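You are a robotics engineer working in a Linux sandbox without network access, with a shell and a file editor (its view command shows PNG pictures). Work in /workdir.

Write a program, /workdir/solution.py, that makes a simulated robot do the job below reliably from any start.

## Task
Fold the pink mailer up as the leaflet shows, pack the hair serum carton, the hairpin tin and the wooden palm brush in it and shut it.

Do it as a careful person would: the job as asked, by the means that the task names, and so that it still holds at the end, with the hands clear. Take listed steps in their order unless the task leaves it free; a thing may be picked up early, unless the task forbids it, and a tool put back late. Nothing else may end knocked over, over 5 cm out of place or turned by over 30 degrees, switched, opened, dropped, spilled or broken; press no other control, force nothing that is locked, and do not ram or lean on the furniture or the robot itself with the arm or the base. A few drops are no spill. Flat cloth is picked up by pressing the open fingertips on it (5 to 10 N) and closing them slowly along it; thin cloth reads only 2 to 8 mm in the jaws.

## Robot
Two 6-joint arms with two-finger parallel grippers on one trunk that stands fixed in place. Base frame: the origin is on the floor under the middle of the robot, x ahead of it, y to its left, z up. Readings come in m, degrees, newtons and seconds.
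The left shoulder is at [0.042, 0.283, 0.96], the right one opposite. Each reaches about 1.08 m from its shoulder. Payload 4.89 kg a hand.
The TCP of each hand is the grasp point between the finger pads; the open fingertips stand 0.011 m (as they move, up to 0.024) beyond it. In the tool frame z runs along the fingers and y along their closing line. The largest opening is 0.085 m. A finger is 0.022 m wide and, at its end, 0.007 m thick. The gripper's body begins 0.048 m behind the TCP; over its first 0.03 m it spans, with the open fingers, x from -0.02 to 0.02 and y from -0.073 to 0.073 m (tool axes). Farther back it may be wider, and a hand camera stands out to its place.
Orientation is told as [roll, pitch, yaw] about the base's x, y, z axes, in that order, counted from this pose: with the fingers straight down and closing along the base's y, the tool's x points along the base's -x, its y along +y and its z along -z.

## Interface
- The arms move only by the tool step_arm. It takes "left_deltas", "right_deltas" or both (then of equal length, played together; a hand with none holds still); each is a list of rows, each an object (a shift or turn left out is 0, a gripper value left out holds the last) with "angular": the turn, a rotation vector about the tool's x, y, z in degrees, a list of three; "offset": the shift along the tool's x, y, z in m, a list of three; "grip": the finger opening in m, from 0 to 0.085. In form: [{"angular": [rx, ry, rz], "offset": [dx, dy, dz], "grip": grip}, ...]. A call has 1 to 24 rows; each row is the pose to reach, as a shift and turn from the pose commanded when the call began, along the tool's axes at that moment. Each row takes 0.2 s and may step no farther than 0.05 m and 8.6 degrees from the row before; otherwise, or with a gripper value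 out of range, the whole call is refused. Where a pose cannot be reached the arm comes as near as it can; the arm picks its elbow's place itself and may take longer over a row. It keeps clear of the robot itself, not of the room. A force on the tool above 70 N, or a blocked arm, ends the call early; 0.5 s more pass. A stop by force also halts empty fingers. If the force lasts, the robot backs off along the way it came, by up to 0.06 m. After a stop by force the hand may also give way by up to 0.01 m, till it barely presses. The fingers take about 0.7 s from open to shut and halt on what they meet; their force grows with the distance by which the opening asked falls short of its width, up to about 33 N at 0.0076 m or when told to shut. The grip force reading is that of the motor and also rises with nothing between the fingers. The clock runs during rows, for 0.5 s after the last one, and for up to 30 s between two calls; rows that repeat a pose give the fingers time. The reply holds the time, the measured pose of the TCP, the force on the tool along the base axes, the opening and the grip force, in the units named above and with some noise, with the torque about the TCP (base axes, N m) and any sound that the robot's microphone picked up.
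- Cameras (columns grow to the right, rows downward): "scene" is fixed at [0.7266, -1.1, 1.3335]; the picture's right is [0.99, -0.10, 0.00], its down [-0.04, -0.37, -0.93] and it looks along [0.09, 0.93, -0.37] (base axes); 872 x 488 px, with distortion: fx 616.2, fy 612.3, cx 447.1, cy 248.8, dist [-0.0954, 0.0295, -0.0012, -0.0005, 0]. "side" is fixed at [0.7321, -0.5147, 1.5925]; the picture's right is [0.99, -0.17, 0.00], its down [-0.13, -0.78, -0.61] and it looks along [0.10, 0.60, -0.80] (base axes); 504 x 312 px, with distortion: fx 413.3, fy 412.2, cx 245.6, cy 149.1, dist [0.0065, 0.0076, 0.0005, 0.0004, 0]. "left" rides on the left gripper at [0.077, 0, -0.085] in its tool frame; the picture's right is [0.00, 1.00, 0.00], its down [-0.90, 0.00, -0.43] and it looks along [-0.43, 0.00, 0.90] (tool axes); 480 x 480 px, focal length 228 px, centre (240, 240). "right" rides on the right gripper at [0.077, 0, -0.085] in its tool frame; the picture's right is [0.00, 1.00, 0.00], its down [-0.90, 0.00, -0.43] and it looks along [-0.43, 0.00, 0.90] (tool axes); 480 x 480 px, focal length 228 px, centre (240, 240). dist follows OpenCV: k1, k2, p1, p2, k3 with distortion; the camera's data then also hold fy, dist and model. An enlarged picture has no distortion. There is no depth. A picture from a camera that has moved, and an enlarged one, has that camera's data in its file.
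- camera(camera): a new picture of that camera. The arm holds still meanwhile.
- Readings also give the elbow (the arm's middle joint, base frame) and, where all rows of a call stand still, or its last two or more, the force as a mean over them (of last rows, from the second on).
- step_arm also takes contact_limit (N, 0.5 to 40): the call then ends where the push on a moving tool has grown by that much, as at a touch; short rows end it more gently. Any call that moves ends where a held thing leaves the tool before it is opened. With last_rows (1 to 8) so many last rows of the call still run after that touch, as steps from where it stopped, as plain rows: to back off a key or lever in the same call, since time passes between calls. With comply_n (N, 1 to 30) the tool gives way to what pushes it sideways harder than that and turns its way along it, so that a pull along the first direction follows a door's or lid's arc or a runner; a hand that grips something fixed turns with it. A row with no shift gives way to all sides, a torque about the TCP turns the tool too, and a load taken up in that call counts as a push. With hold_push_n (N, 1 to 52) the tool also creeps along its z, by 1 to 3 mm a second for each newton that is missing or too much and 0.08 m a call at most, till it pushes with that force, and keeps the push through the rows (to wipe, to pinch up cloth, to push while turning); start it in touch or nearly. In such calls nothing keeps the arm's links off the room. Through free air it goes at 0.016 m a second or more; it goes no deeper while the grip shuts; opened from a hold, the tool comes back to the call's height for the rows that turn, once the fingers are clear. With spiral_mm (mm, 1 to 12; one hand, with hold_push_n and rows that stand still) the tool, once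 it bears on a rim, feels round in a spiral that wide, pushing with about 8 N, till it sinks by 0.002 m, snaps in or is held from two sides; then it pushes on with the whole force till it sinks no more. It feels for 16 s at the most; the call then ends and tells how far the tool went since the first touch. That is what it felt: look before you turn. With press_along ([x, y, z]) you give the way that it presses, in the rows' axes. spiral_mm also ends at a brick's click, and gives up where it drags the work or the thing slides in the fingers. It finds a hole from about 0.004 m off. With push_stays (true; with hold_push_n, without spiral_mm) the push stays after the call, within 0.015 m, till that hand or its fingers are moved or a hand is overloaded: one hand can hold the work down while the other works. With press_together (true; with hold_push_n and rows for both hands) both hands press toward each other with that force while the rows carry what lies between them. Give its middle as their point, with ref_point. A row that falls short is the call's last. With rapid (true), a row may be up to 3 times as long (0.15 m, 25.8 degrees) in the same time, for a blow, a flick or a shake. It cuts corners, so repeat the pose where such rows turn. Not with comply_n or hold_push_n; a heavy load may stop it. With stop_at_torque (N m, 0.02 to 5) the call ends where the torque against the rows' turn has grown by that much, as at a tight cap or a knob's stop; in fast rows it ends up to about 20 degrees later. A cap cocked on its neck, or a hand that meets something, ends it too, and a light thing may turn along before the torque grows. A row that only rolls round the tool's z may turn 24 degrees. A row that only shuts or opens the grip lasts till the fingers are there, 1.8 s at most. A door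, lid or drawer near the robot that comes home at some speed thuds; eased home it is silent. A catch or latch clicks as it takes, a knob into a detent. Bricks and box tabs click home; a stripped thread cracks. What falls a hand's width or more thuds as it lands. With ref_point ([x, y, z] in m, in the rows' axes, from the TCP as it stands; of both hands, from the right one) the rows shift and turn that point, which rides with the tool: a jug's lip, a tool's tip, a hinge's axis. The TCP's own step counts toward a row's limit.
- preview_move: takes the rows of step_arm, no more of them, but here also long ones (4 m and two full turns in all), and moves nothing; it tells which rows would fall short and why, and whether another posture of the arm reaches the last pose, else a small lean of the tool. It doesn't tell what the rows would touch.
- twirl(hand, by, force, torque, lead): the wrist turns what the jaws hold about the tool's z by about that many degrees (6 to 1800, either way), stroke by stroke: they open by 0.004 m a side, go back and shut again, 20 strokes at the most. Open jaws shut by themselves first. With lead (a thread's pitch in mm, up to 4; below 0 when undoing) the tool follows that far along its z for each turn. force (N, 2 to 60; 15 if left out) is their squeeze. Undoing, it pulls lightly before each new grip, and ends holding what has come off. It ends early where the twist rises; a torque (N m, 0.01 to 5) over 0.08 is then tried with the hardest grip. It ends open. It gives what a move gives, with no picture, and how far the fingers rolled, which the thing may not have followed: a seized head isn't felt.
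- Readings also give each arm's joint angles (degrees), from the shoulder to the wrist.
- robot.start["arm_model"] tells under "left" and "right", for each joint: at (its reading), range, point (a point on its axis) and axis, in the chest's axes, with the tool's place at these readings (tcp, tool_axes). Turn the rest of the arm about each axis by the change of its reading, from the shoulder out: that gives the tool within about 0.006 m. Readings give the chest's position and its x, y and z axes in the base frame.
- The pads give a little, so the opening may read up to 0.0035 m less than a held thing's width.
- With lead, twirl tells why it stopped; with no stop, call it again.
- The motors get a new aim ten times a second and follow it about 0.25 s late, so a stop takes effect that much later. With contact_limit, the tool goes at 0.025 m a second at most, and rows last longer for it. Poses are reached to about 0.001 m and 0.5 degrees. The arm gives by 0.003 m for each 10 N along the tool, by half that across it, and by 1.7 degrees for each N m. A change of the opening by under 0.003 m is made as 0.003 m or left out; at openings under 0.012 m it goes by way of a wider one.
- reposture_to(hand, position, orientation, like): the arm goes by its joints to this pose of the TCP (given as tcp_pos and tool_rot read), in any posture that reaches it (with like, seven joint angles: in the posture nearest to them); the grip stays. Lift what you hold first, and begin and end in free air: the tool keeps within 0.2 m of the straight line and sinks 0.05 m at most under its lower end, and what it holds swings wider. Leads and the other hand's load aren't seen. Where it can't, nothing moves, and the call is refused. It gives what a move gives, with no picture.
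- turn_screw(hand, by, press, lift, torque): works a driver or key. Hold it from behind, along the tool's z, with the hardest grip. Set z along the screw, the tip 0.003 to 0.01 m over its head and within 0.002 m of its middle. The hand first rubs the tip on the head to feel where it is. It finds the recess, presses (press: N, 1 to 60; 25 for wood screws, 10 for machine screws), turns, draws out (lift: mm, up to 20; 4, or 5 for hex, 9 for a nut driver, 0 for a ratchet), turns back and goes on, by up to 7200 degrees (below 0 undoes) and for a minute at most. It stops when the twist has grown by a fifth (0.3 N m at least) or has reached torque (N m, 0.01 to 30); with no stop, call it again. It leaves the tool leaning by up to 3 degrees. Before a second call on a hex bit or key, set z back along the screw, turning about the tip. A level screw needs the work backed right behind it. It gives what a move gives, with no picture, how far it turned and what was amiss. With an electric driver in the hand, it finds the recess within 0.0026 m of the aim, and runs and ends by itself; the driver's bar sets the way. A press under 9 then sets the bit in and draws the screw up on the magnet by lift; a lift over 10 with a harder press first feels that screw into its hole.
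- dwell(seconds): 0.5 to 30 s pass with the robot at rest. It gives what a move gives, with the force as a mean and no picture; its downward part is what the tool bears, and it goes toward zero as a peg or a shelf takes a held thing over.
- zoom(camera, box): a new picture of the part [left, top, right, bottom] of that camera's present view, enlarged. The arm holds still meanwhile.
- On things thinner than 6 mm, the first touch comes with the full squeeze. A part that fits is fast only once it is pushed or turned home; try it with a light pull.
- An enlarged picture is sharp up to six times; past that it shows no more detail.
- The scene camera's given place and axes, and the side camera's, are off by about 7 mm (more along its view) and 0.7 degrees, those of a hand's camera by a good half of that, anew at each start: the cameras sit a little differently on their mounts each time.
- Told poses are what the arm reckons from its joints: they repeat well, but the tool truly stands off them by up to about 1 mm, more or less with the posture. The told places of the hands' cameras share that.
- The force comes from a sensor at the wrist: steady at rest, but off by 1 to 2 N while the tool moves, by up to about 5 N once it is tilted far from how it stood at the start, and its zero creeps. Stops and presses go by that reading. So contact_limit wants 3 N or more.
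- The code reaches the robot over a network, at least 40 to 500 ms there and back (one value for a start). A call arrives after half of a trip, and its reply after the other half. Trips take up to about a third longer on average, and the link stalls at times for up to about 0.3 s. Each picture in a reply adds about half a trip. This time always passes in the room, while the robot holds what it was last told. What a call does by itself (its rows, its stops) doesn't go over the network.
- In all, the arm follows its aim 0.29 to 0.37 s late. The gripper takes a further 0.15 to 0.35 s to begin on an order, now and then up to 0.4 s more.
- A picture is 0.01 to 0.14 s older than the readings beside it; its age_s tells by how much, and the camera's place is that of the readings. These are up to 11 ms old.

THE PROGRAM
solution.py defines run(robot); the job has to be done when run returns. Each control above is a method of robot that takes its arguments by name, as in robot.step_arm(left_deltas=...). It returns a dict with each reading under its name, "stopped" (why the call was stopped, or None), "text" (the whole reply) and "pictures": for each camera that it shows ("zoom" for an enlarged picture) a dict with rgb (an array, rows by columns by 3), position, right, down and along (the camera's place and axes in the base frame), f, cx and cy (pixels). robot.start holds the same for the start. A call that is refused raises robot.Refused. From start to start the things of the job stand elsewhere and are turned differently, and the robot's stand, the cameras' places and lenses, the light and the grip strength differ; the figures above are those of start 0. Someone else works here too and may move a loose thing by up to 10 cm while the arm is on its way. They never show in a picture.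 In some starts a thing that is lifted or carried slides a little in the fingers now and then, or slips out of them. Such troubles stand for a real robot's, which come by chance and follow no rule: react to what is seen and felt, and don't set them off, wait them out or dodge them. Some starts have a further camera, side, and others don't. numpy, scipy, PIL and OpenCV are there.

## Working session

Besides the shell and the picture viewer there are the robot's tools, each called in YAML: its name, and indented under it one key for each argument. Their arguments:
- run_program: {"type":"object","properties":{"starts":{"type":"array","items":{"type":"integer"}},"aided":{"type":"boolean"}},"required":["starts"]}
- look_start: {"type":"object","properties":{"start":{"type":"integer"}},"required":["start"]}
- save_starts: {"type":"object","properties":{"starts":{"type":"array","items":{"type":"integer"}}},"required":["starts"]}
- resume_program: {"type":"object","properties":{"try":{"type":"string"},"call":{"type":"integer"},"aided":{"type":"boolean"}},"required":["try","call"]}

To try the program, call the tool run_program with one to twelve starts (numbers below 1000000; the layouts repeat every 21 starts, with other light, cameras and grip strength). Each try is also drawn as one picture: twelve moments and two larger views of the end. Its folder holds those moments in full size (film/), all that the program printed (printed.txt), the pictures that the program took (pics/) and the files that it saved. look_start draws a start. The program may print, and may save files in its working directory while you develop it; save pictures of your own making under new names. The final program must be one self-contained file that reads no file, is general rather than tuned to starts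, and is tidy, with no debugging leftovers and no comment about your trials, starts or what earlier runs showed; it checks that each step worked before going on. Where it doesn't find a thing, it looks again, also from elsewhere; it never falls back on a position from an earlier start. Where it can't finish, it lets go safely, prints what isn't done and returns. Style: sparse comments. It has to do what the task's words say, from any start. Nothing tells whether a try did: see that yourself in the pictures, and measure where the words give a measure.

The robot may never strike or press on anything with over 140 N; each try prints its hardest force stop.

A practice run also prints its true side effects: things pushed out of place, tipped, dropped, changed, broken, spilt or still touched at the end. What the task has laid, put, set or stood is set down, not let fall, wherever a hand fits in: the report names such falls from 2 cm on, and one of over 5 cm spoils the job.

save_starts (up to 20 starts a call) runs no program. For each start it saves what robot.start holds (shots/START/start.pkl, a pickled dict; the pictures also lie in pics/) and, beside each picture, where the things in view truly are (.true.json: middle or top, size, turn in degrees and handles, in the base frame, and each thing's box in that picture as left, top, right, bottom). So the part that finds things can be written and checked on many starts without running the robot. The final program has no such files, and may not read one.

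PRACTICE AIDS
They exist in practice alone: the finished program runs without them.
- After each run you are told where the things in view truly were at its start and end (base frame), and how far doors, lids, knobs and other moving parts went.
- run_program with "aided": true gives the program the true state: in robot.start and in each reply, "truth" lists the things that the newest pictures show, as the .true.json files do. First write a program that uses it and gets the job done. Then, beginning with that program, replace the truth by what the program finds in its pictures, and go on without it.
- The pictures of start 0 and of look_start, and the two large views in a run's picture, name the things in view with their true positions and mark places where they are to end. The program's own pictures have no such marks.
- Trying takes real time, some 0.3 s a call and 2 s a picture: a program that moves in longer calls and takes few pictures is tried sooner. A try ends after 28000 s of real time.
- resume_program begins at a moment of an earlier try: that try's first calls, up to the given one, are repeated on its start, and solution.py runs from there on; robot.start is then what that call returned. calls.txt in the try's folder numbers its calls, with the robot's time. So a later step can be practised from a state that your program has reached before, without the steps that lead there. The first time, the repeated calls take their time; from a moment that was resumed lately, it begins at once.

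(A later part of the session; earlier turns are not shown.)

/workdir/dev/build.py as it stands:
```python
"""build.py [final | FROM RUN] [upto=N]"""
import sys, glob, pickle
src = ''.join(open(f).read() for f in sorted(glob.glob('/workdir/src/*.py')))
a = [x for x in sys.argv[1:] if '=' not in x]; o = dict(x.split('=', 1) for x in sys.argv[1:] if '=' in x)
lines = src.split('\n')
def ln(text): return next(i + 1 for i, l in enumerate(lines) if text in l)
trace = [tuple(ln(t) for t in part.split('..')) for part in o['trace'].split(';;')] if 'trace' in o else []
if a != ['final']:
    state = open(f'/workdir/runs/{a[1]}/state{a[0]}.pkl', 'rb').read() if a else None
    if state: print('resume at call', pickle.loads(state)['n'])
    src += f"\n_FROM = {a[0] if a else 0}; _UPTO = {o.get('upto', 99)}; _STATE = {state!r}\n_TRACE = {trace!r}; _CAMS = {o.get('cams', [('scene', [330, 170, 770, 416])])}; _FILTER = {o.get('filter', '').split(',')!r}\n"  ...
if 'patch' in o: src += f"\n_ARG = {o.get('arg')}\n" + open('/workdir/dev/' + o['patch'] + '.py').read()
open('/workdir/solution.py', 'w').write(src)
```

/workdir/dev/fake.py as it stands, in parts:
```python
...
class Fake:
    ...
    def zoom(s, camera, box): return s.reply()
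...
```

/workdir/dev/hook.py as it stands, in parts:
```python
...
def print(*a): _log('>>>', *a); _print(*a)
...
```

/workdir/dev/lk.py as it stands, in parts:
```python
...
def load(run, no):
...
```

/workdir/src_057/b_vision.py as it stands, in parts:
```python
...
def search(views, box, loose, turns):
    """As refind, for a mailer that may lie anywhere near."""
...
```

```bash
cd /workdir && ls dev; python3 - <<'EOF'
import pickle, json, glob, numpy as np
np.set_printoptions(precision=4, suppress=True)
s = pickle.load(open('shots/0/start.pkl','rb'))
m = s['arm_model']['right']
print(json.dumps(m)[:2500])
for k in range(21):
    fs = glob.glob(f'shots/{k}/**/*.true.json', recursive=True)
    T = {}
    for f in fs:
        d = json.load(open(f)); d = d if isinstance(d, list) else d.get('things', d)
        for t in d: T[t['name']] = t
    print(k, *(f"{n.split()[-1]} {np.round(T[n]['centre'][:2],3)} {T[n]['yaw']:.0f} |" for n in ('hairpin tin','hair serum carton','wooden palm brush','pink mailer') if n in T))
EOF
grep -l "has been moved" runs/*/printed.txt | tail -20
```

```text
brief.sh
build.py
c1.py
chk.sh
drop.py
dry.py
e1.py
e2.py
e3.py
e4.py
e5.py
e6.py
e7.py
e8.py
fake.py
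final_looks.py
hook.py
kin.py
last.sh
lib.py
lk.py
m1.py
m2.py
mk.sh
mkstate.py
mont.py
rect.py
s1.py
s2.py
scan.py
snap.py
tv.py
vis.py
{"at": [0.66, 4.61, 0.0, 104.79, 109.39, 90.0, 0.7], "range": [[-170.0, 170.0], [-95.0, 112.0], [0.0, 0.0], [2.0, 164.0], [-66.0, 273.0], [-170.0, 170.0], [-175.0, 175.0]], "point": [[0.06, -0.42, 0.0], [0.0584, -0.282, 0.0], [0.0584, -0.282, 0.0], [0.0941, -0.4126, 0.4236], [0.4638, -0.4083, 0.2934], [0.4623, -0.2813, 0.2934], [0.5623, -0.2802, 0.1934]], "axis": [[0.0, 0.0, 1.0], [-0.0116, 0.9999, 0.0], [0.0, 0.0, 0.0], [-0.0116, 0.9999, 0.0], [0.0116, -0.9999, 0.0], [-0.9999, -0.0116, 0.0002], [-0.0002, -0.0001, -1.0]], "slides": [false, false, false, false, false, false, false], "tcp": [0.5623, -0.2802, 0.0514], "tool_axes": [[-1.0, 0.0006, 0.0002], [0.0006, 1.0, -0.0001], [-0.0002, -0.0001, -1.0]]}
0 tin [ 0.726 -0.148] -97 | carton [ 0.81  -0.163] -104 | brush [ 0.894 -0.178] -94 | mailer [0.761 0.191] -102 |
1 tin [ 0.738 -0.189] -88 | carton [ 0.823 -0.19 ] -95 | brush [ 0.908 -0.192] -85 | mailer [0.749 0.179] -100 |
2 tin [ 0.742 -0.152] -94 | carton [ 0.826 -0.162] -101 | brush [ 0.911 -0.172] -91 | mailer [0.767 0.19 ] -104 |
3 tin [ 0.729 -0.163] -93 | carton [ 0.814 -0.171] -100 | brush [ 0.899 -0.18 ] -90 | mailer [0.777 0.216] -96 |
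4 tin [ 0.76  -0.151] -98 | carton [ 0.843 -0.167] -105 | brush [ 0.927 -0.184] -95 | mailer [0.782 0.177] -71 |
5 tin [ 0.698 -0.155] -95 | carton [ 0.782 -0.166] -102 | brush [ 0.866 -0.177] -92 | mailer [0.743 0.19 ] -75 |
6 tin [ 0.732 -0.187] -69 | carton [ 0.812 -0.161] -76 | brush [ 0.893 -0.135] -66 | mailer [0.77  0.209] -87 |
7 tin [ 0.712 -0.17 ] -95 | carton [ 0.796 -0.182] -102 | brush [ 0.88  -0.194] -92 | mailer [0.748 0.16 ] -75 |
8 tin [ 0.698 -0.185] -91 | carton [ 0.783 -0.191] -98 | brush [ 0.867 -0.198] -88 | mailer [0.76  0.191] -92 |
9 tin [ 0.754 -0.167] -78 | carton [ 0.838 -0.153] -85 | brush [ 0.922 -0.14 ] -75 | mailer [0.776 0.173] -99 |
10 tin [ 0.726 -0.171] -85 | carton [ 0.811 -0.168] -92 | brush [ 0.895 -0.165] -82 | mailer [0.757 0.129] -117 |
11 tin [ 0.724 -0.188] -81 | carton [ 0.809 -0.179] -88 | brush [ 0.893 -0.169] -78 | mailer [0.779 0.147] -58 |
12 tin [ 0.752 -0.188] -84 | carton [ 0.837 -0.184] -91 | brush [ 0.922 -0.18 ] -81 | mailer [0.768 0.215] -103 |
13 tin [ 0.732 -0.166] -94 | carton [ 0.817 -0.177] -101 | brush [ 0.901 -0.188] -91 | mailer [0.741 0.171] -98 |
14 tin [ 0.715 -0.164] -92 | carton [ 0.8   -0.171] -99 | brush [ 0.885 -0.178] -89 | mailer [0.735 0.202] -98 |
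15 tin [ 0.718 -0.153] -101 | carton [ 0.801 -0.173] -108 | brush [ 0.883 -0.193] -98 | mailer [0.793 0.183] -72 |
16 tin [ 0.739 -0.181] -68 | carton [ 0.819 -0.153] -75 | brush [ 0.899 -0.125] -65 | mailer [0.759 0.21 ] -126 |
17 tin [ 0.697 -0.186] -79 | carton [ 0.781 -0.174] -86 | brush [ 0.865 -0.162] -76 | mailer [0.739 0.134] -67 |
18 tin [ 0.727 -0.169] -87 | carton [ 0.812 -0.169] -94 | brush [ 0.897 -0.168] -84 | mailer [0.739 0.191] -100 |
19 tin [ 0.726 -0.148] -93 | carton [ 0.81  -0.157] -100 | brush [ 0.895 -0.165] -90 | mailer [0.757 0.189] -93 |
20 tin [ 0.744 -0.188] -73 | carton [ 0.827 -0.168] -80 | brush [ 0.91  -0.148] -70 | mailer [0.759 0.14 ] -98 |
runs/052_start40/printed.txt
runs/055_start43/printed.txt
```

```bash
cd /workdir && cat dev/kin.py; cat dev/dry.py | head -60; cat runs/052_start40/printed.txt runs/055_start43/printed.txt; grep -h "Setback\|Gave" runs/04[1-9]*/printed.txt runs/05[0-9]*/printed.txt | cut -c1-90 | sort | uniq -c | sort -rn | head -40
```

```text
import numpy as np
from scipy.spatial.transform import Rotation as Rot
class Arm:
    def __init__(s, start, h):
        m = start['arm_model'][h]; k = [0, 1, 3, 4, 5, 6]
        A = np.array(start['chest axes']).T; o = np.array(start['chest position'])
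        s.q0 = np.array(m['at'])[k]; s.lim = np.array(m['range'])[k]
        s.pt = np.array(m['point'])[k] @ A.T + o; s.ax = np.array(m['axis'])[k] @ A.T
        s.ax /= np.linalg.norm(s.ax, axis=1)[:, None]
        s.p0 = A @ m['tcp'] + o; s.R0 = A @ np.array(m['tool_axes']).T
        s.q = s.q0.copy()
    def fk(s, q):
        R = np.eye(3); t = np.zeros(3); P = []; W = []
        for a, p, d in zip(s.ax, s.pt, np.radians(q - s.q0)):
            P.append(R @ p + t); W.append(R @ a)
            Q = Rot.from_rotvec(a * d).as_matrix(); t = R @ (p - Q @ p) + t; R = R @ Q
        return R @ s.p0 + t, R @ s.R0, np.array(P), np.array(W)
    def ik(s, p, R, q=None, n=30):
        q = (s.q if q is None else q).copy()
        for _ in range(n):
            pp, RR, P, W = s.fk(q)
            e = np.r_[p - pp, 0.3 * Rot.from_matrix(R @ RR.T).as_rotvec()]
            if np.linalg.norm(e) < 1e-5: break
            J = np.vstack([np.cross(W, pp - P).T, 0.3 * W.T])
            d = np.degrees(J.T @ np.linalg.solve(J @ J.T + 1e-5 * np.eye(6), e))
            q = np.clip(q + d * min(1, 15 / np.abs(d).max()), s.lim[:, 0], s.lim[:, 1])
        return q, np.linalg.norm(e)
"""Kinematic dry run of src on a layout: dry.py START [dx dy dyaw] ; env UPTO, V"""
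import sys, os, glob; sys.path.insert(0, '/workdir/dev')
from fake import Fake, np
def dry(n, d=(0, 0, 0), upto=99, verbose=False, frm=0):
    ns = {}; exec(''.join(open(f).read() for f in sorted(glob.glob('/workdir/src/*.py'))), ns)
    f = Fake(n); T = {t['name']: t for t in f.start['truth']}; m = T['pink mailer']; Job = ns['Job']; Arms = ns['Arms']; notes = {}
    true = {**ns['FLAT'], 'x': m['centre'][0] + d[0], 'y': m['centre'][1] + d[1], 'yaw': ns['wrap'](m['yaw'] + 90, 180) + d[2]}
    G = {'carton': 'hair serum carton', 'tin': 'hairpin tin', 'brush': 'wooden palm brush'}
    step = f.step_arm
    def step_arm(**k):
        h = 'left' if 'left_deltas' in k else 'right'; prev = np.zeros(3); pr = ns['Rotation'].identity()
        for row in k[h + '_deltas']:
            r_ = ns['Rotation'].from_rotvec(row['angular'], degrees=True)
            assert np.linalg.norm(row['offset'] - prev) < 0.05 and np.degrees((pr.inv() * r_).magnitude()) < 8.6
            prev = np.array(row['offset']); pr = r_
        r = step(**k); fr = sys._getframe(1)
        while fr.f_code.co_name in ('move', 'view', 'park', 'grasp'): fr = fr.f_back
        where = f'{fr.f_code.co_name}:{fr.f_lineno}<{fr.f_back.f_code.co_name} {h[0]}'
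        if r['text'] or verbose: notes.setdefault(where, r['text'] + str(np.delete(r[h + '_joint angles'], 2).astype(int)))
        r['text'] = 'heard: click'; r[h + '_grip_width'] = max(f.g[h], 0.009) + (0.005 if job.holds[h] in G else 0)
        if fr.f_code.co_name == 'lift_edge' and len(k[h + '_deltas']) == 3: r[h + '_ft_force'] = list(job.frame.axes @ fr.f_locals['out'] * 20)
        return r
    f.step_arm = step_arm
    class V:
        camera = 'x'
    Job.picture = lambda s, *a: V()
    ns.update(search=lambda v, b, *a: dict(true), overlap=lambda *a: 1e6, refind=lambda v, b, *a: dict(b), agreement=lambda *a: (1, 0), fit=lambda v, b, *a: b)
    Job.calibrate = lambda s, v, b: b
    def spot(view, name, foot):
        if job.holds['right'] is None and abs(foot - 0.748) > 1e-6: return {'x': job.box['x'], 'y': job.box['y'], 'yaw': 0}, 1
        t = T[G[name]]; return {'x': t['centre'][0], 'y': t['centre'][1], 'z': foot, 'yaw': ns['wrap'](t['yaw'] + 90, 180)}, 1
    ns['spot_good'] = spot
    job = Job(f)
    for st in job.steps()[:upto + 1]:
        st[1](*st[2:])
    job.withdraw()
    return notes, f.t
if __name__ == '__main__':
    notes, t = dry(int(sys.argv[1]), [float(x) for x in sys.argv[2:5]] or (0, 0, 0), int(os.environ.get('UPTO', 99)), 'V' in os.environ)
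    for k, v in notes.items(): print(k, v)
    print('time', round(t))
Setback: the right arm fell short
Setback: the right arm fell short
Setback: the right arm fell short
Setback: the right arm fell short
Setback: the mailer has been moved
Gave up (the mailer has been moved). Not done: shutting the lid
Setback: the carton has been moved
Setback: the carton has been moved
The mailer is folded, packed and shut.
     11 Setback: the right arm fell short
      8 Setback: the carton does not lie in the middle
      7 Setback: injected drop
      6 Setback: the left hand landed on the mailer
      5 Setback: the right arm stopped: stopped in row 5 (right hand): the arm was blocked (forear
      5 Setback: the mailer does not look as it should
      4 Setback: the tin is not in view
      4 Setback: a finger landed on something beside the carton
      3 Setback: the right arm stopped: stopped in row 4 (right hand): the held thing left the too
      3 Setback: the lid fold stands at 56 degrees
      3 Setback: a finger landed on something beside the tin
      2 Setback: the carton has been moved
      2 Gave up (the left hand landed on the mailer). Not done: shutting the lid
      2 Gave up (the carton does not lie in the middle). Not done: packing the carton, packing the
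      2 Gave up (dev stop). Not done: the left wing, the tuck, the right wing, shutting the lid
      1 Setback: the right wing fold stands at 1 degrees
      1 Setback: the right arm stopped: stopped in row 9 (right hand): the held thing left the too
      1 Setback: the right arm stopped: stopped in row 8 (right hand): the held thing left the too
      1 Setback: the right arm stopped: stopped in row 6 (right hand): the held thing left the too
      1 Setback: the right arm stopped: stopped in row 5 (right hand): the held thing left the too
      1 Setback: the mailer has been moved
      1 Setback: the lid fold stands at -24 degrees
      1 Setback: the lid fold stands at -231 degrees
      1 Setback: the front fold stands at 1 degrees
      1 Setback: the front fold stands at 0 degrees
      1 Gave up (the tin is not in view). Not done: packing the tin, packing the brush, the left w
      1 Gave up (the right arm stopped: stopped in row 5 (right hand): the arm was blocked (forear
      1 Gave up (the right arm fell short). Not done: packing the tin, packing the brush, the left
      1 Gave up (the right arm fell short). Not done: packing the brush, the left wing, the tuck, 
      1 Gave up (the mailer has been moved). Not done: shutting the lid
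      1 Gave up (the mailer does not look as it should). Not done: shutting the lid
      1 Gave up (dev stop). Not done: the back wall, the right ears, the left ears, the right side
      1 Gave up (a finger landed on something beside the carton). Not done: packing the carton, pa
```

```bash
cd /workdir && python3 - <<'EOF'
import glob, json, re, numpy as np
T0 = {}
for k in range(21):
    T = {}
    for f in glob.glob(f'shots/{k}/**/*.true.json', recursive=True):
        d = json.load(open(f)); d = d if isinstance(d, list) else d.get('things', d)
        for t in d: T[t['name'].split()[-1]] = t
    T0[k] = T
n = 0
for f in sorted(glob.glob('runs/*/log.txt')):
    st = int(re.search(r'start(\d+)', f).group(1)); out = []; any_ = False
    for m in re.finditer(r'\[(\d+)\] (carton|tin|brush) \(([-\d.]+),([-\d.]+),([-\d]+)\) sh=([-\d.]+)', open(f).read()):
        c, g, x, y, yaw, sh = m.groups(); x, y = float(x), float(y); any_ = True
        t = T0[st % 21][g]['centre']
        if y < -0.03 and float(sh) > 0.3 and np.hypot(x - t[0], y - t[1]) > 0.015: out.append(f'[{c}] {g} {x - t[0]:+.3f},{y - t[1]:+.3f}')
    n += any_
    if out: print(f, out[:5])
print(n)
EOF
grep -n "carton\|>>>" runs/055_start43/log.txt | head -20
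```

```text
runs/040_start2/log.txt ['[257] tin +0.048,-0.010', '[259] tin +0.058,-0.012', '[261] tin +0.058,-0.012']
runs/041_start27/log.txt ['[269] tin +0.025,+0.015', '[271] tin +0.025,+0.014']
runs/043_start27/log.txt ['[275] tin +0.026,+0.015', '[277] tin +0.025,+0.015', '[281] tin +0.025,+0.014']
runs/047_start41/log.txt ['[275] tin +0.044,-0.002', '[277] tin +0.043,-0.002', '[281] tin +0.044,-0.002']
runs/055_start43/log.txt ['[233] carton +0.000,+0.025', '[249] carton +0.000,+0.026']
runs/055_start44/log.txt ['[276] tin -0.004,+0.018', '[278] tin -0.004,+0.018', '[282] tin -0.004,+0.018']
runs/055_start45/log.txt ['[273] tin +0.011,+0.112', '[275] tin +0.002,+0.099', '[277] tin +0.000,+0.101', '[281] tin -0.002,+0.105']
runs/055_start48/log.txt ['[303] brush -0.083,+0.036', '[305] brush -0.082,+0.036', '[309] brush -0.083,+0.036']
runs/055_start51/log.txt ['[246] carton -0.046,+0.037', '[248] carton -0.046,+0.037', '[260] carton -0.046,+0.037', '[262] carton -0.046,+0.037', '[274] carton -0.046,+0.037']
runs/056_start43/log.txt ['[249] carton -0.040,+0.011', '[251] carton -0.041,+0.011', '[256] carton -0.040,+0.012', '[261] carton -0.041,+0.011', '[266] carton -0.041,+0.011']
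runs/057_start54/log.txt ['[275] carton -0.002,+0.017', '[277] carton -0.001,+0.018', '[281] carton -0.001,+0.018']
45
19:== 7 pack carton call 211 t=453
22:  [227] carton (0.823,-0.190,-5) sh=0.61 d=(-0,-0,0) z=[0.748, 0.766] tilt=0
23:  [229] carton (0.823,-0.190,-5) sh=0.65 d=(-0,0,0) z=[0.748, 0.766] tilt=0
24:  [233] carton (0.823,-0.165,-1) sh=0.73 d=(-0,25,4) z=[0.748, 0.766] tilt=0
25:>>> Setback: the carton has been moved
27:  [241] carton (0.856,-0.025,-44) sh=0.00 d=(33,165,-39) z=[0.748, 0.766] tilt=0
28:  [243] carton (0.823,-0.190,-5) sh=0.62 d=(-0,-0,0) z=[0.748, 0.766] tilt=0
29:  [245] carton (0.823,-0.190,-5) sh=0.66 d=(-0,0,0) z=[0.748, 0.766] tilt=0
30:  [249] carton (0.823,-0.164,-2) sh=0.75 d=(0,26,3) z=[0.748, 0.766] tilt=0
31:>>> Setback: the carton has been moved
33:  [257] carton (0.857,-0.025,-44) sh=0.00 d=(34,165,-39) z=[0.748, 0.766] tilt=0
34:  [259] carton (0.823,-0.190,-5) sh=0.62 d=(-0,0,0) z=[0.748, 0.766] tilt=0
35:  [261] carton (0.823,-0.190,-5) sh=0.65 d=(-0,0,0) z=[0.748, 0.766] tilt=0
36:  [265] carton (0.823,-0.190,-5) sh=0.65 d=(-0,0,0) z=[0.748, 0.766] tilt=0
37:  [275] carton (0.713,0.119,8) sh=0.63 d=(0,1,1) z=[0.743, 0.761] tilt=0
58:>>> The mailer is folded, packed and shut.
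```

```bash
cd /workdir && sed -n 1,140p runs/058_start103/calls.txt | awk '{printf "%s:%s%s ", $1, $2, ($4=="zoom"?"z":($4=="dwell"?"d":""))}'; echo; ls runs/058_start103/film; grep -l "front fold stands" runs/*/printed.txt; python3 - <<'EOF'
import json,glob
for f in sorted(glob.glob('/workdir/runs/058_start103/pics/*zoom.json'))[:24]:
    d=json.load(open(f)); print(f[-13:-10], [round(x,3) for x in d['position']], end=' | ')
EOF
```

```text
1:2.7 2:5.8 3:5.9z 4:8.9 5:9.1z 6:12.4 7:12.6z 8:16.8 9:16.9z 10:20.1 11:24.2 12:24.3z 13:27.5 14:27.6z 15:30.4 16:30.5z 17:34.9 18:35.0z 19:39.4 20:43.1 21:46.8 22:46.9z 23:47.9 24:50.8 25:50.9z 26:53.2 27:54.9 28:55.8 29:58.5 30:59.8 31:61.1 32:62.4 33:66.1 34:67.6 35:70.1 36:71.4 37:72.7 38:74.0 39:77.7 40:79.2 41:81.7 42:83.0 43:84.3 44:85.6 45:86.9 46:90.6 47:92.1 48:96.8 49:100.9 50:109.5d 51:112.6 52:117.0 53:119.1 54:121.0 55:121.1z 56:123.1 57:123.2z 58:126.0 59:128.8 60:129.0z 61:130.9 62:131.1z 63:133.6 64:137.3 65:141.8 66:141.9z 67:142.9 68:145.9 69:146.0z 70:148.2 71:149.9 72:150.8 73:153.5 74:154.8 75:156.1 76:157.4 77:161.1 78:162.6 79:165.1 80:166.4 81:167.9 82:169.2 83:172.9 84:174.4 85:176.9 86:178.2 87:179.5 88:180.8 89:184.5 90:186.0 91:190.7 92:194.8 93:209.4d 94:212.6 95:216.2 96:218.3 97:220.2 98:220.3z 99:222.3 100:222.4z 101:225.0 102:228.5 103:228.7z 104:231.5 105:231.6z 106:234.3 107:238.0 108:242.5 109:242.7z 110:243.7 111:246.5 112:246.6z 113:248.2 114:249.9 115:251.7 116:254.4 117:255.7 118:257.0 119:258.3 120:259.6 121:260.9 122:264.7 123:266.2 124:270.9 125:275.0 126:295.6d 127:298.8 128:302.6 129:304.7 130:306.6 131:306.7z 132:308.7 133:308.8z 134:312.4 135:312.5z 136:316.3 137:318.0 138:323.6 139:325.1 140:326.0 
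00_0s.png
01_43s.png
02_71s.png
03_117s.png
04_173s.png
05_247s.png
06_312s.png
07_440s.png
08_606s.png
09_793s.png
10_880s.png
11_1034s.png
runs/031_start9/printed.txt
runs/040_start16/printed.txt
runs/058_start103/printed.txt
004 [0.769, 0.415, 1.062] | 006 [0.613, 0.235, 1.083] | 009 [0.728, 0.163, 1.072] | 011 [0.742, 0.358, 0.914] | 015 [0.771, -0.098, 1.014] | 018 [0.565, 0.039, 1.028] | 020 [0.615, 0.086, 1.081] | 023 [0.705, -0.019, 0.91] | 028 [0.735, 0.256, 0.863] | 032 [0.542, 0.159, 0.898] | 071 [0.781, 0.367, 1.089] | 073 [0.613, 0.261, 1.071] | 077 [0.771, 0.368, 1.072] | 080 [0.604, 0.26, 1.054] | 085 [0.737, 0.257, 0.863] | 088 [0.545, 0.16, 0.898] | 123 [0.784, 0.368, 1.089] | 126 [0.614, 0.26, 1.071] | 129 [0.773, 0.368, 1.071] | 131 [0.605, 0.26, 1.055] | 136 [0.738, 0.257, 0.862] | 139 [0.545, 0.159, 0.899] | 162 [0.785, 0.368, 1.088] | 164 [0.615, 0.261, 1.07] | 
```

```bash
cd /workdir && python3 dev/build.py upto=1 && cat dev/brief.sh dev/last.sh
```

```text
#!/bin/bash
# brief.sh [N runs]: only what is unusual
for d in $(ls -dtr /workdir/runs/* | tail -${1:-1}); do echo "##### $d"; grep -v -E '^(Setback|The mailer|Gave up)' $d/printed.txt | tail -12
python3 - $d <<'PY'
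import sys,re
L=open(sys.argv[1]+'/log.txt').read().split('\n'); step=''; shown=None; last=''
for l in L:
    if l.startswith('=='): step=l; continue
    odd = l.startswith('>>>') or 'confirm' in l or ('heard' in l and 'click' not in l) or 'reach' in l or 'stopped' in l and 'held thing' not in l
    m=re.search(r'ag=([\d.]+)/(\d) d=\(([-\d.]+),([-\d.]+),([-\d.]+)\)',l)
    if m and (float(m[1])<0.78 or max(abs(float(m[i])) for i in (3,4))>2.5 or abs(float(m[5]))>1.5): odd=True
    if any(abs(int(a)-int(b))>8 for a,b in re.findall(r'=(-?\d+)/(-?\d+) ?',re.sub(r'ag=\S+','',l))): odd=True
    m=re.search(r'sh=([\d.]+) d=\(([-\d.]+),([-\d.]+),([-\d.]+)\).*tilt=(\d+)',l)
    if m and (float(m[1])<0.45 or max(abs(float(m[i])) for i in (2,3))>3 or abs(float(m[4]))>6 or int(m[5])>3): odd=True
    if 'click' in l: print('   click', re.search(r'F=\[.*?\] w=\S+',l)[0], end=';')
    if odd:
        if shown!=step: print('\n'+step); shown=step
        if l.startswith('>>> Setback') and last and 'look' in last: print('  (prev)'+last[:190])
        print(l[:190]); last=''
    else: last=l
print()
PY
done
#!/bin/bash
# last.sh [N runs] [width]
for d in $(ls -dtr /workdir/runs/* | tail -${1:-1}); do echo "##### $d"; grep -v -E '^(Setback|The mailer|Gave up)' $d/printed.txt | tail -12; cut -c1-${2:-200} $d/log.txt; done
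```

run_program:
  starts: [103]
  aided: true

```text
start 103: the program ran to its end; ended at 203 s after 90 calls; force stops 0; side effects: none; picture: runs/059_start103/film.png
truly, at the start (base frame, m): pink mailer middle [0.757, 0.189, 0.741], turned -93.0 degrees; hair serum carton middle [0.81, -0.157, 0.757], turned -100.0 degrees; pink mailer inside top [0.761, 0.189, 0.743], turned -93.0 degrees; hairpin tin middle [0.726, -0.148, 0.756], turned -93.0 degrees; wooden palm brush middle [0.895, -0.165, 0.757], turned -90.0 degrees; pink mailer front wall middle [0.671, 0.193, 0.741], turned to 0.0 degrees (shut 90.0, open 0.0); pink mailer right front ear middle [0.666, 0.076, 0.741], turned to -0.0 degrees (shut 90.0, open 0.0); pink mailer left front ear middle [0.678, 0.311, 0.741], turned to -0.0 degrees (shut 90.0, open 0.0); goods board middle [0.81, -0.157, 0.744], turned -96.0 degrees; pink mailer right outer wall middle [0.75, 0.056, 0.741], turned to -0.0 degrees (shut 90.0, open 0.0); pink mailer left outer wall middle [0.764, 0.322, 0.741], turned to -0.0 degrees (shut 90.0, open 0.0); pink mailer right wall top middle [0.748, 0.018, 0.741], turned to -0.0 degrees (shut 90.0, open 0.0); pink mailer left wall top middle [0.766, 0.359, 0.741], turned to -0.0 degrees (shut 90.0, open 0.0); pink mailer right inner wall middle [0.746, -0.019, 0.741], turned to -0.0 degrees (shut 90.0, open 0.0); hair towel middle [0.989, -0.393, 0.758], its own corners [[0.944, -0.27, 0.744], [1.063, -0.308, 0.743], [1.13, -0.418, 0.743], [0.932, -0.479, 0.743]], 34% lying open; pink mailer back wall middle [0.843, 0.184, 0.741], turned to -0.0 degrees (shut 90.0, open 0.0)
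truly, at the end (base frame, m): pink mailer middle [0.761, 0.19, 0.742], turned -93.0 degrees; hair serum carton middle [0.81, -0.157, 0.757], turned -100.0 degrees; pink mailer inside top [0.765, 0.19, 0.743], turned -93.0 degrees; hairpin tin middle [0.726, -0.148, 0.756], turned -93.0 degrees; wooden palm brush middle [0.895, -0.165, 0.757], turned -90.0 degrees; pink mailer left front ear middle [0.705, 0.308, 0.775], turned to -27.0 degrees (shut 90.0, open 0.0); pink mailer left inner wall middle [0.77, 0.398, 0.742], turned to -0.0 degrees (shut 90.0, open 0.0); pink mailer left wall top middle [0.769, 0.361, 0.742], turned to -0.0 degrees (shut 90.0, open 0.0); pink mailer front wall middle [0.71, 0.192, 0.776], turned to 91.1 degrees (shut 90.0, open 0.0); pink mailer left outer wall middle [0.767, 0.323, 0.742], turned to 0.0 degrees (shut 90.0, open 0.0); goods board middle [0.81, -0.157, 0.744], turned -96.0 degrees
truly, parts that move: pink mailer front wall turns from 90 (shut) to 0 (open) degrees: 0 at the start, 0 to 152.6 on the way, 91.1 at the end; pink mailer right front ear turns from 90 (shut) to 0 (open) degrees: -0 at the start, -50.2 to -0 on the way, -27 at the end; pink mailer left front ear turns from 90 (shut) to 0 (open) degrees: -0 at the start, -50.2 to -0 on the way, -27 at the end; pink mailer right outer wall turns from 90 (shut) to 0 (open) degrees: -0 at the start, -0 to 0.1 on the way, 0 at the end; pink mailer left outer wall turns from 90 (shut) to 0 (open) degrees: -0 at the start, -0 to -0 on the way, 0 at the end; pink mailer right wall top turns from 90 (shut) to 0 (open) degrees: -0 at the start, -0 to -0 on the way, -0 at the end; pink mailer left wall top turns from 90 (shut) to 0 (open) degrees: -0 at the start, -0 to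 -0 on the way, -0 at the end; pink mailer right inner wall turns from 90 (shut) to 0 (open) degrees: -0 at the start, -0 to -0 on the way, -0 at the end
Setback: the front fold stands at 0 degrees
Gave up (dev stop). Not done: the back wall, the right ears, the left ears, the right side, the left side, packing the carton, packing the tin, packing the brush, the left wing, the tuck, the right wing, shutting the lid
```

```bash
cd /workdir && cut -c1-150 runs/059_start103/log.txt; grep -v drift runs/059_start103/all.txt | sed -n 10,70p | cut -c1-110; for d in runs/057_start5[345]; do echo $d; grep "feel\|lift_edge" $d/all.txt | head -14 | cut -c1-100; done
```

```text
== 0 g  call 0 t=0
  [18] survey (0.757,0.189,-3) ag=0.96/8 d=(-0.2,-0.1,0.4)
== 1 fold_front  call 18 t=35
  [56] look l (0.758,0.189,-3) ag=0.95/2 d=(0.4,0.3,0.4) fr=0/-0 lfe=0/-0 rfe=1/0
>>> Setback: the front fold stands at 0 degrees
  [61] look l (0.758,0.189,-3) ag=0.95/2 d=(0.3,0.3,0.4) fr=-0/-0 lfe=-0/-0 rfe=1/0
  [89] look l (0.762,0.190,-2) ag=0.96/2 d=(0.6,-0.0,0.8) fr=91/91 lfe=-27/-27 rfe=-27/-27
>>> Gave up (dev stop). Not done: the back wall, the right ears, the left ears, the right side, the left side, packing the carton, packing the tin, pa
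   [17] survey:573 r F=[ 0 -1  0] w=85.2 z=107.6  
   [19] fold_front:756 r F=[0 0 0] w=85.2 z=277.6  
   [20] fold_front:757 l F=[-3 -4  2] w=0.0 z=53.2  
   [21] fold_front:758 r F=[0 0 0] w=0.0 z=72.9  
confirm (np.float64(0.8727272727272727), np.float64(0.03636363636363636))
   [23] fold_front:760 l F=[-2 -4  2] w=0.0 z=31.2  
   [24] fold_front:761 l F=[-16  -5  46] w=0.0 z=23.4  
confirm (np.float64(0.8133333333333334), np.float64(0.05333333333333334))
   [26] feel:730 r F=[-1  0  0] w=0.0 z=33.6  
   [27] feel:732 r F=[-1 -2  3] w=0.0 z=26.2  
   [28] fold_front:768 r F=[ 0  0 -1] w=0.0 z=35.3  
   [29] lift_edge:713 r F=[-6 -1  0] w=0.0 z=23.3  
   [30] lift_edge:715 r F=[-10  -4   2] w=0.0 z=23.3  
   [31] lift_edge:717 r F=[-20  -1   4] w=0.0 z=23.5  
   [32] lift_edge:717 r F=[-27  -6   5] w=0.0 z=23.5  
   [33] lift_edge:719 r F=[ 0  0 -1] w=0.0 z=70.4  
   [34] lift_edge:722 r F=[0 0 0] w=0.0 z=69.7  
   [35] lift_edge:713 r F=[-6 -1  1] w=0.0 z=23.1  
   [36] lift_edge:715 r F=[-12  -1   3] w=0.0 z=23.2  
   [37] lift_edge:717 r F=[-19  -2   4] w=0.0 z=23.2  
   [38] lift_edge:717 r F=[-28  -3   5] w=0.0 z=23.2  
   [39] lift_edge:719 r F=[-1  0 -1] w=0.0 z=69.9  
   [40] lift_edge:722 r F=[0 0 0] w=0.0 z=69.3  
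   [41] lift_edge:713 r F=[-5  0  0] w=0.0 z=22.9  
   [42] lift_edge:715 r F=[-9 -1  2] w=0.0 z=22.9  
   [43] lift_edge:717 r F=[-19  -2   4] w=0.0 z=23.1  
   [44] lift_edge:717 r F=[-31  -4   6] w=0.0 z=23.3  
   [45] lift_edge:719 r F=[-1 -1  0] w=0.0 z=69.8  
   [46] lift_edge:722 r F=[ 0  0 -1] w=0.0 z=69.8  
   [47] lift_edge:725 r F=[0 0 0] w=0.0 z=77.5  
   [48] fold_front:770 r F=[-1  0 -1] w=0.0 z=43.8  
   [49] fold_front:771 r F=[-1  0  0] w=0.0 z=43.8  
   [50] fold_front:772 r F=[-1 -1 -1] w=0.0 z=149.9  
   [51] fold_front:773 r F=[ 0  0 -1] w=0.0 z=280.1  
   [52] fold_front:774 l F=[-2 -4  2] w=0.0 z=143.1  
   [53] look:605 l F=[-2 -2  1] w=85.2 z=274.7  
   [55] look:605 l F=[ 1 -2 -1] w=85.2 z=282.3  
   [57] withdraw:1202 l F=[0 0 0] w=85.2 z=279.7  
   [58] look:605 l F=[-1 -2  1] w=85.2 z=257.3  
   [60] look:605 l F=[ 1 -2 -1] w=85.2 z=266.1  
   [62] attempt:1212 l F=[0 0 0] w=85.2 z=279.7  
   [63] fold_front:757 l F=[-2 -4  2] w=0.0 z=51.9  
   [64] fold_front:758 r F=[ 0  0 -1] w=0.0 z=74.1  
confirm (np.float64(0.8899082568807339), np.float64(0.01834862385321101))
   [66] fold_front:760 l F=[-2 -4  2] w=0.0 z=31.3  
   [67] fold_front:761 l F=[-18  -5  48] w=0.0 z=23.3  
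confirm (np.float64(0.8356164383561644), np.float64(0.0273972602739726))
   [69] feel:730 r F=[0 0 0] w=0.0 z=34.1  
   [70] feel:732 r F=[-2 -1  4] w=0.0 z=26.4  
   [71] fold_front:768 r F=[ 0  0 -1] w=0.0 z=35.1  
   [72] lift_edge:713 r F=[-2  0  2] w=0.0 z=23.6  
   [73] lift_edge:715 r F=[-1  1  2] w=0.0 z=23.2  
   [74] lift_edge:715 r F=[-6  0  3] w=0.0 z=23.2  
   [75] lift_edge:717 r F=[-14  -1   4] w=0.0 z=23.6  
   [76] lift_edge:717 r F=[-16  -1   5] w=0.0 z=23.4  
   [77] lift_edge:717 r F=[-20  -1   6] w=0.0 z=23.6  
   [78] lift_edge:719 r F=[-12  -2   4] w=0.0 z=70.4  
   [79] lift_edge:722 r F=[ 0 -1  0] w=0.0 z=68.9  
   [80] lift_edge:725 r F=[-4  0  1] w=0.0 z=77.4  
   [81] fold_front:770 r F=[-12  -1  10] w=0.0 z=50.4  
   [82] fold_front:771 r F=[-6  1  6] w=0.0 z=47.0  
runs/057_start53
   [26] feel:725 r F=[-1  0  0] w=0.0 z=33.7  
   [27] feel:727 r F=[0 0 3] w=0.0 z=26.6  
   [29] lift_edge:709 r F=[0 0 1] w=0.0 z=23.9  
   [30] lift_edge:711 r F=[0 0 0] w=0.0 z=23.7  
   [31] lift_edge:711 r F=[-2  0  0] w=0.0 z=23.9  
   [32] lift_edge:711 r F=[-6 -3  2] w=0.0 z=24.0  
   [33] lift_edge:713 r F=[-12  -9   4] w=0.0 z=24.3  
   [34] lift_edge:713 r F=[-14 -11   5] w=0.0 z=24.1  
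   [35] lift_edge:715 r F=[-6 -5  2] w=0.0 z=71.2  
   [36] lift_edge:718 r F=[0 1 0] w=0.0 z=69.6  
   [37] lift_edge:721 r F=[-3 -2  2] w=0.0 z=78.8  
   [142] feel:725 r F=[0 0 0] w=0.0 z=31.7  
   [143] feel:727 r F=[-3  0  7] w=0.0 z=23.8  
   [144] lift_edge:709 r F=[ 0 -2  2] w=0.0 z=23.9  
runs/057_start54
   [26] feel:725 r F=[0 0 1] w=0.0 z=33.7  
   [27] feel:727 r F=[-1 -1  5] w=0.0 z=26.5  
   [29] lift_edge:709 r F=[-1  0  3] w=0.0 z=23.7  
   [30] lift_edge:711 r F=[0 0 0] w=0.0 z=23.7  
   [31] lift_edge:711 r F=[-2  1  1] w=0.0 z=23.7  
   [32] lift_edge:711 r F=[-8  0  4] w=0.0 z=23.7  
   [33] lift_edge:713 r F=[-15   2   6] w=0.0 z=23.7  
   [34] lift_edge:713 r F=[-16   3   6] w=0.0 z=23.9  
   [35] lift_edge:713 r F=[-20   2   7] w=0.0 z=23.7  
   [36] lift_edge:715 r F=[-9  1  3] w=0.0 z=70.7  
   [37] lift_edge:718 r F=[0 0 1] w=0.0 z=69.2  
   [38] lift_edge:721 r F=[-4  1  2] w=0.0 z=78.4  
   [146] feel:725 r F=[0 0 1] w=0.0 z=31.3  
   [147] feel:727 r F=[ 0 -1  7] w=0.0 z=23.8  
runs/057_start55
   [26] feel:725 r F=[0 0 0] w=0.0 z=34.5  
   [27] feel:727 r F=[-2 -3  6] w=0.0 z=26.8  
   [29] lift_edge:709 r F=[0 0 0] w=0.0 z=22.7  
   [30] lift_edge:711 r F=[-1  0  0] w=0.0 z=23.5  
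   [31] lift_edge:711 r F=[-5  0  1] w=0.0 z=23.3  
   [32] lift_edge:713 r F=[-13   0   3] w=0.0 z=23.4  
   [33] lift_edge:713 r F=[-16   0   3] w=0.0 z=23.3  
   [34] lift_edge:713 r F=[-18   0   3] w=0.0 z=23.3  
   [35] lift_edge:715 r F=[-8 -2  2] w=0.0 z=71.1  
   [36] lift_edge:718 r F=[0 0 0] w=0.0 z=69.2  
   [37] lift_edge:721 r F=[-4  1  2] w=0.0 z=77.6  
   [145] feel:725 r F=[0 0 0] w=0.0 z=30.5  
   [146] feel:727 r F=[-1 -1  5] w=0.0 z=23.9  
   [147] lift_edge:709 r F=[-1 -2  2] w=0.0 z=23.8  
```

```bash
cd /workdir && python3 - <<'EOF'
import json, cv2, numpy as np, glob
fs = sorted(glob.glob('runs/059_start103/pics/*zoom.json'))
print([f[-13:-10] for f in fs])
out=[]
for f in (fs[1], fs[9]):
    d = json.load(open(f)); im = cv2.imread(f.replace('.json', '.png'))
    xs = np.arange(0.59, 0.69, 0.0002); ys = np.arange(0.22, 0.10, -0.0002)
    P = np.stack([*np.meshgrid(xs, ys), np.full((len(ys), len(xs)), 0.74)], -1) - d['position']
    q = P @ np.array([d['right'], d['down'], d['along']]).T
    u = d['cx'] + d['f'] * q[..., 0] / q[..., 2]; v = d['cy'] + d['f'] * q[..., 1] / q[..., 2]
    r = cv2.remap(im, np.float32(u), np.float32(v), cv2.INTER_LINEAR)
    for x in np.arange(0.6, 0.69, 0.01):
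        c = int((x - 0.59) / 0.0002); cv2.line(r, (c, 0), (c, 20), (0, 255, 255)); cv2.putText(r, f'{x*100:.0f}', (c - 10, 35), 0, 0.45, (0, 255, 255))
    out.append(r)
cv2.imwrite('/tmp/a.png', np.hstack(out))
EOF
```

```text
['004', '006', '009', '011', '015', '018', '020', '023', '028', '032', '070', '073', '076', '079', '084', '087', '111', '113']
```

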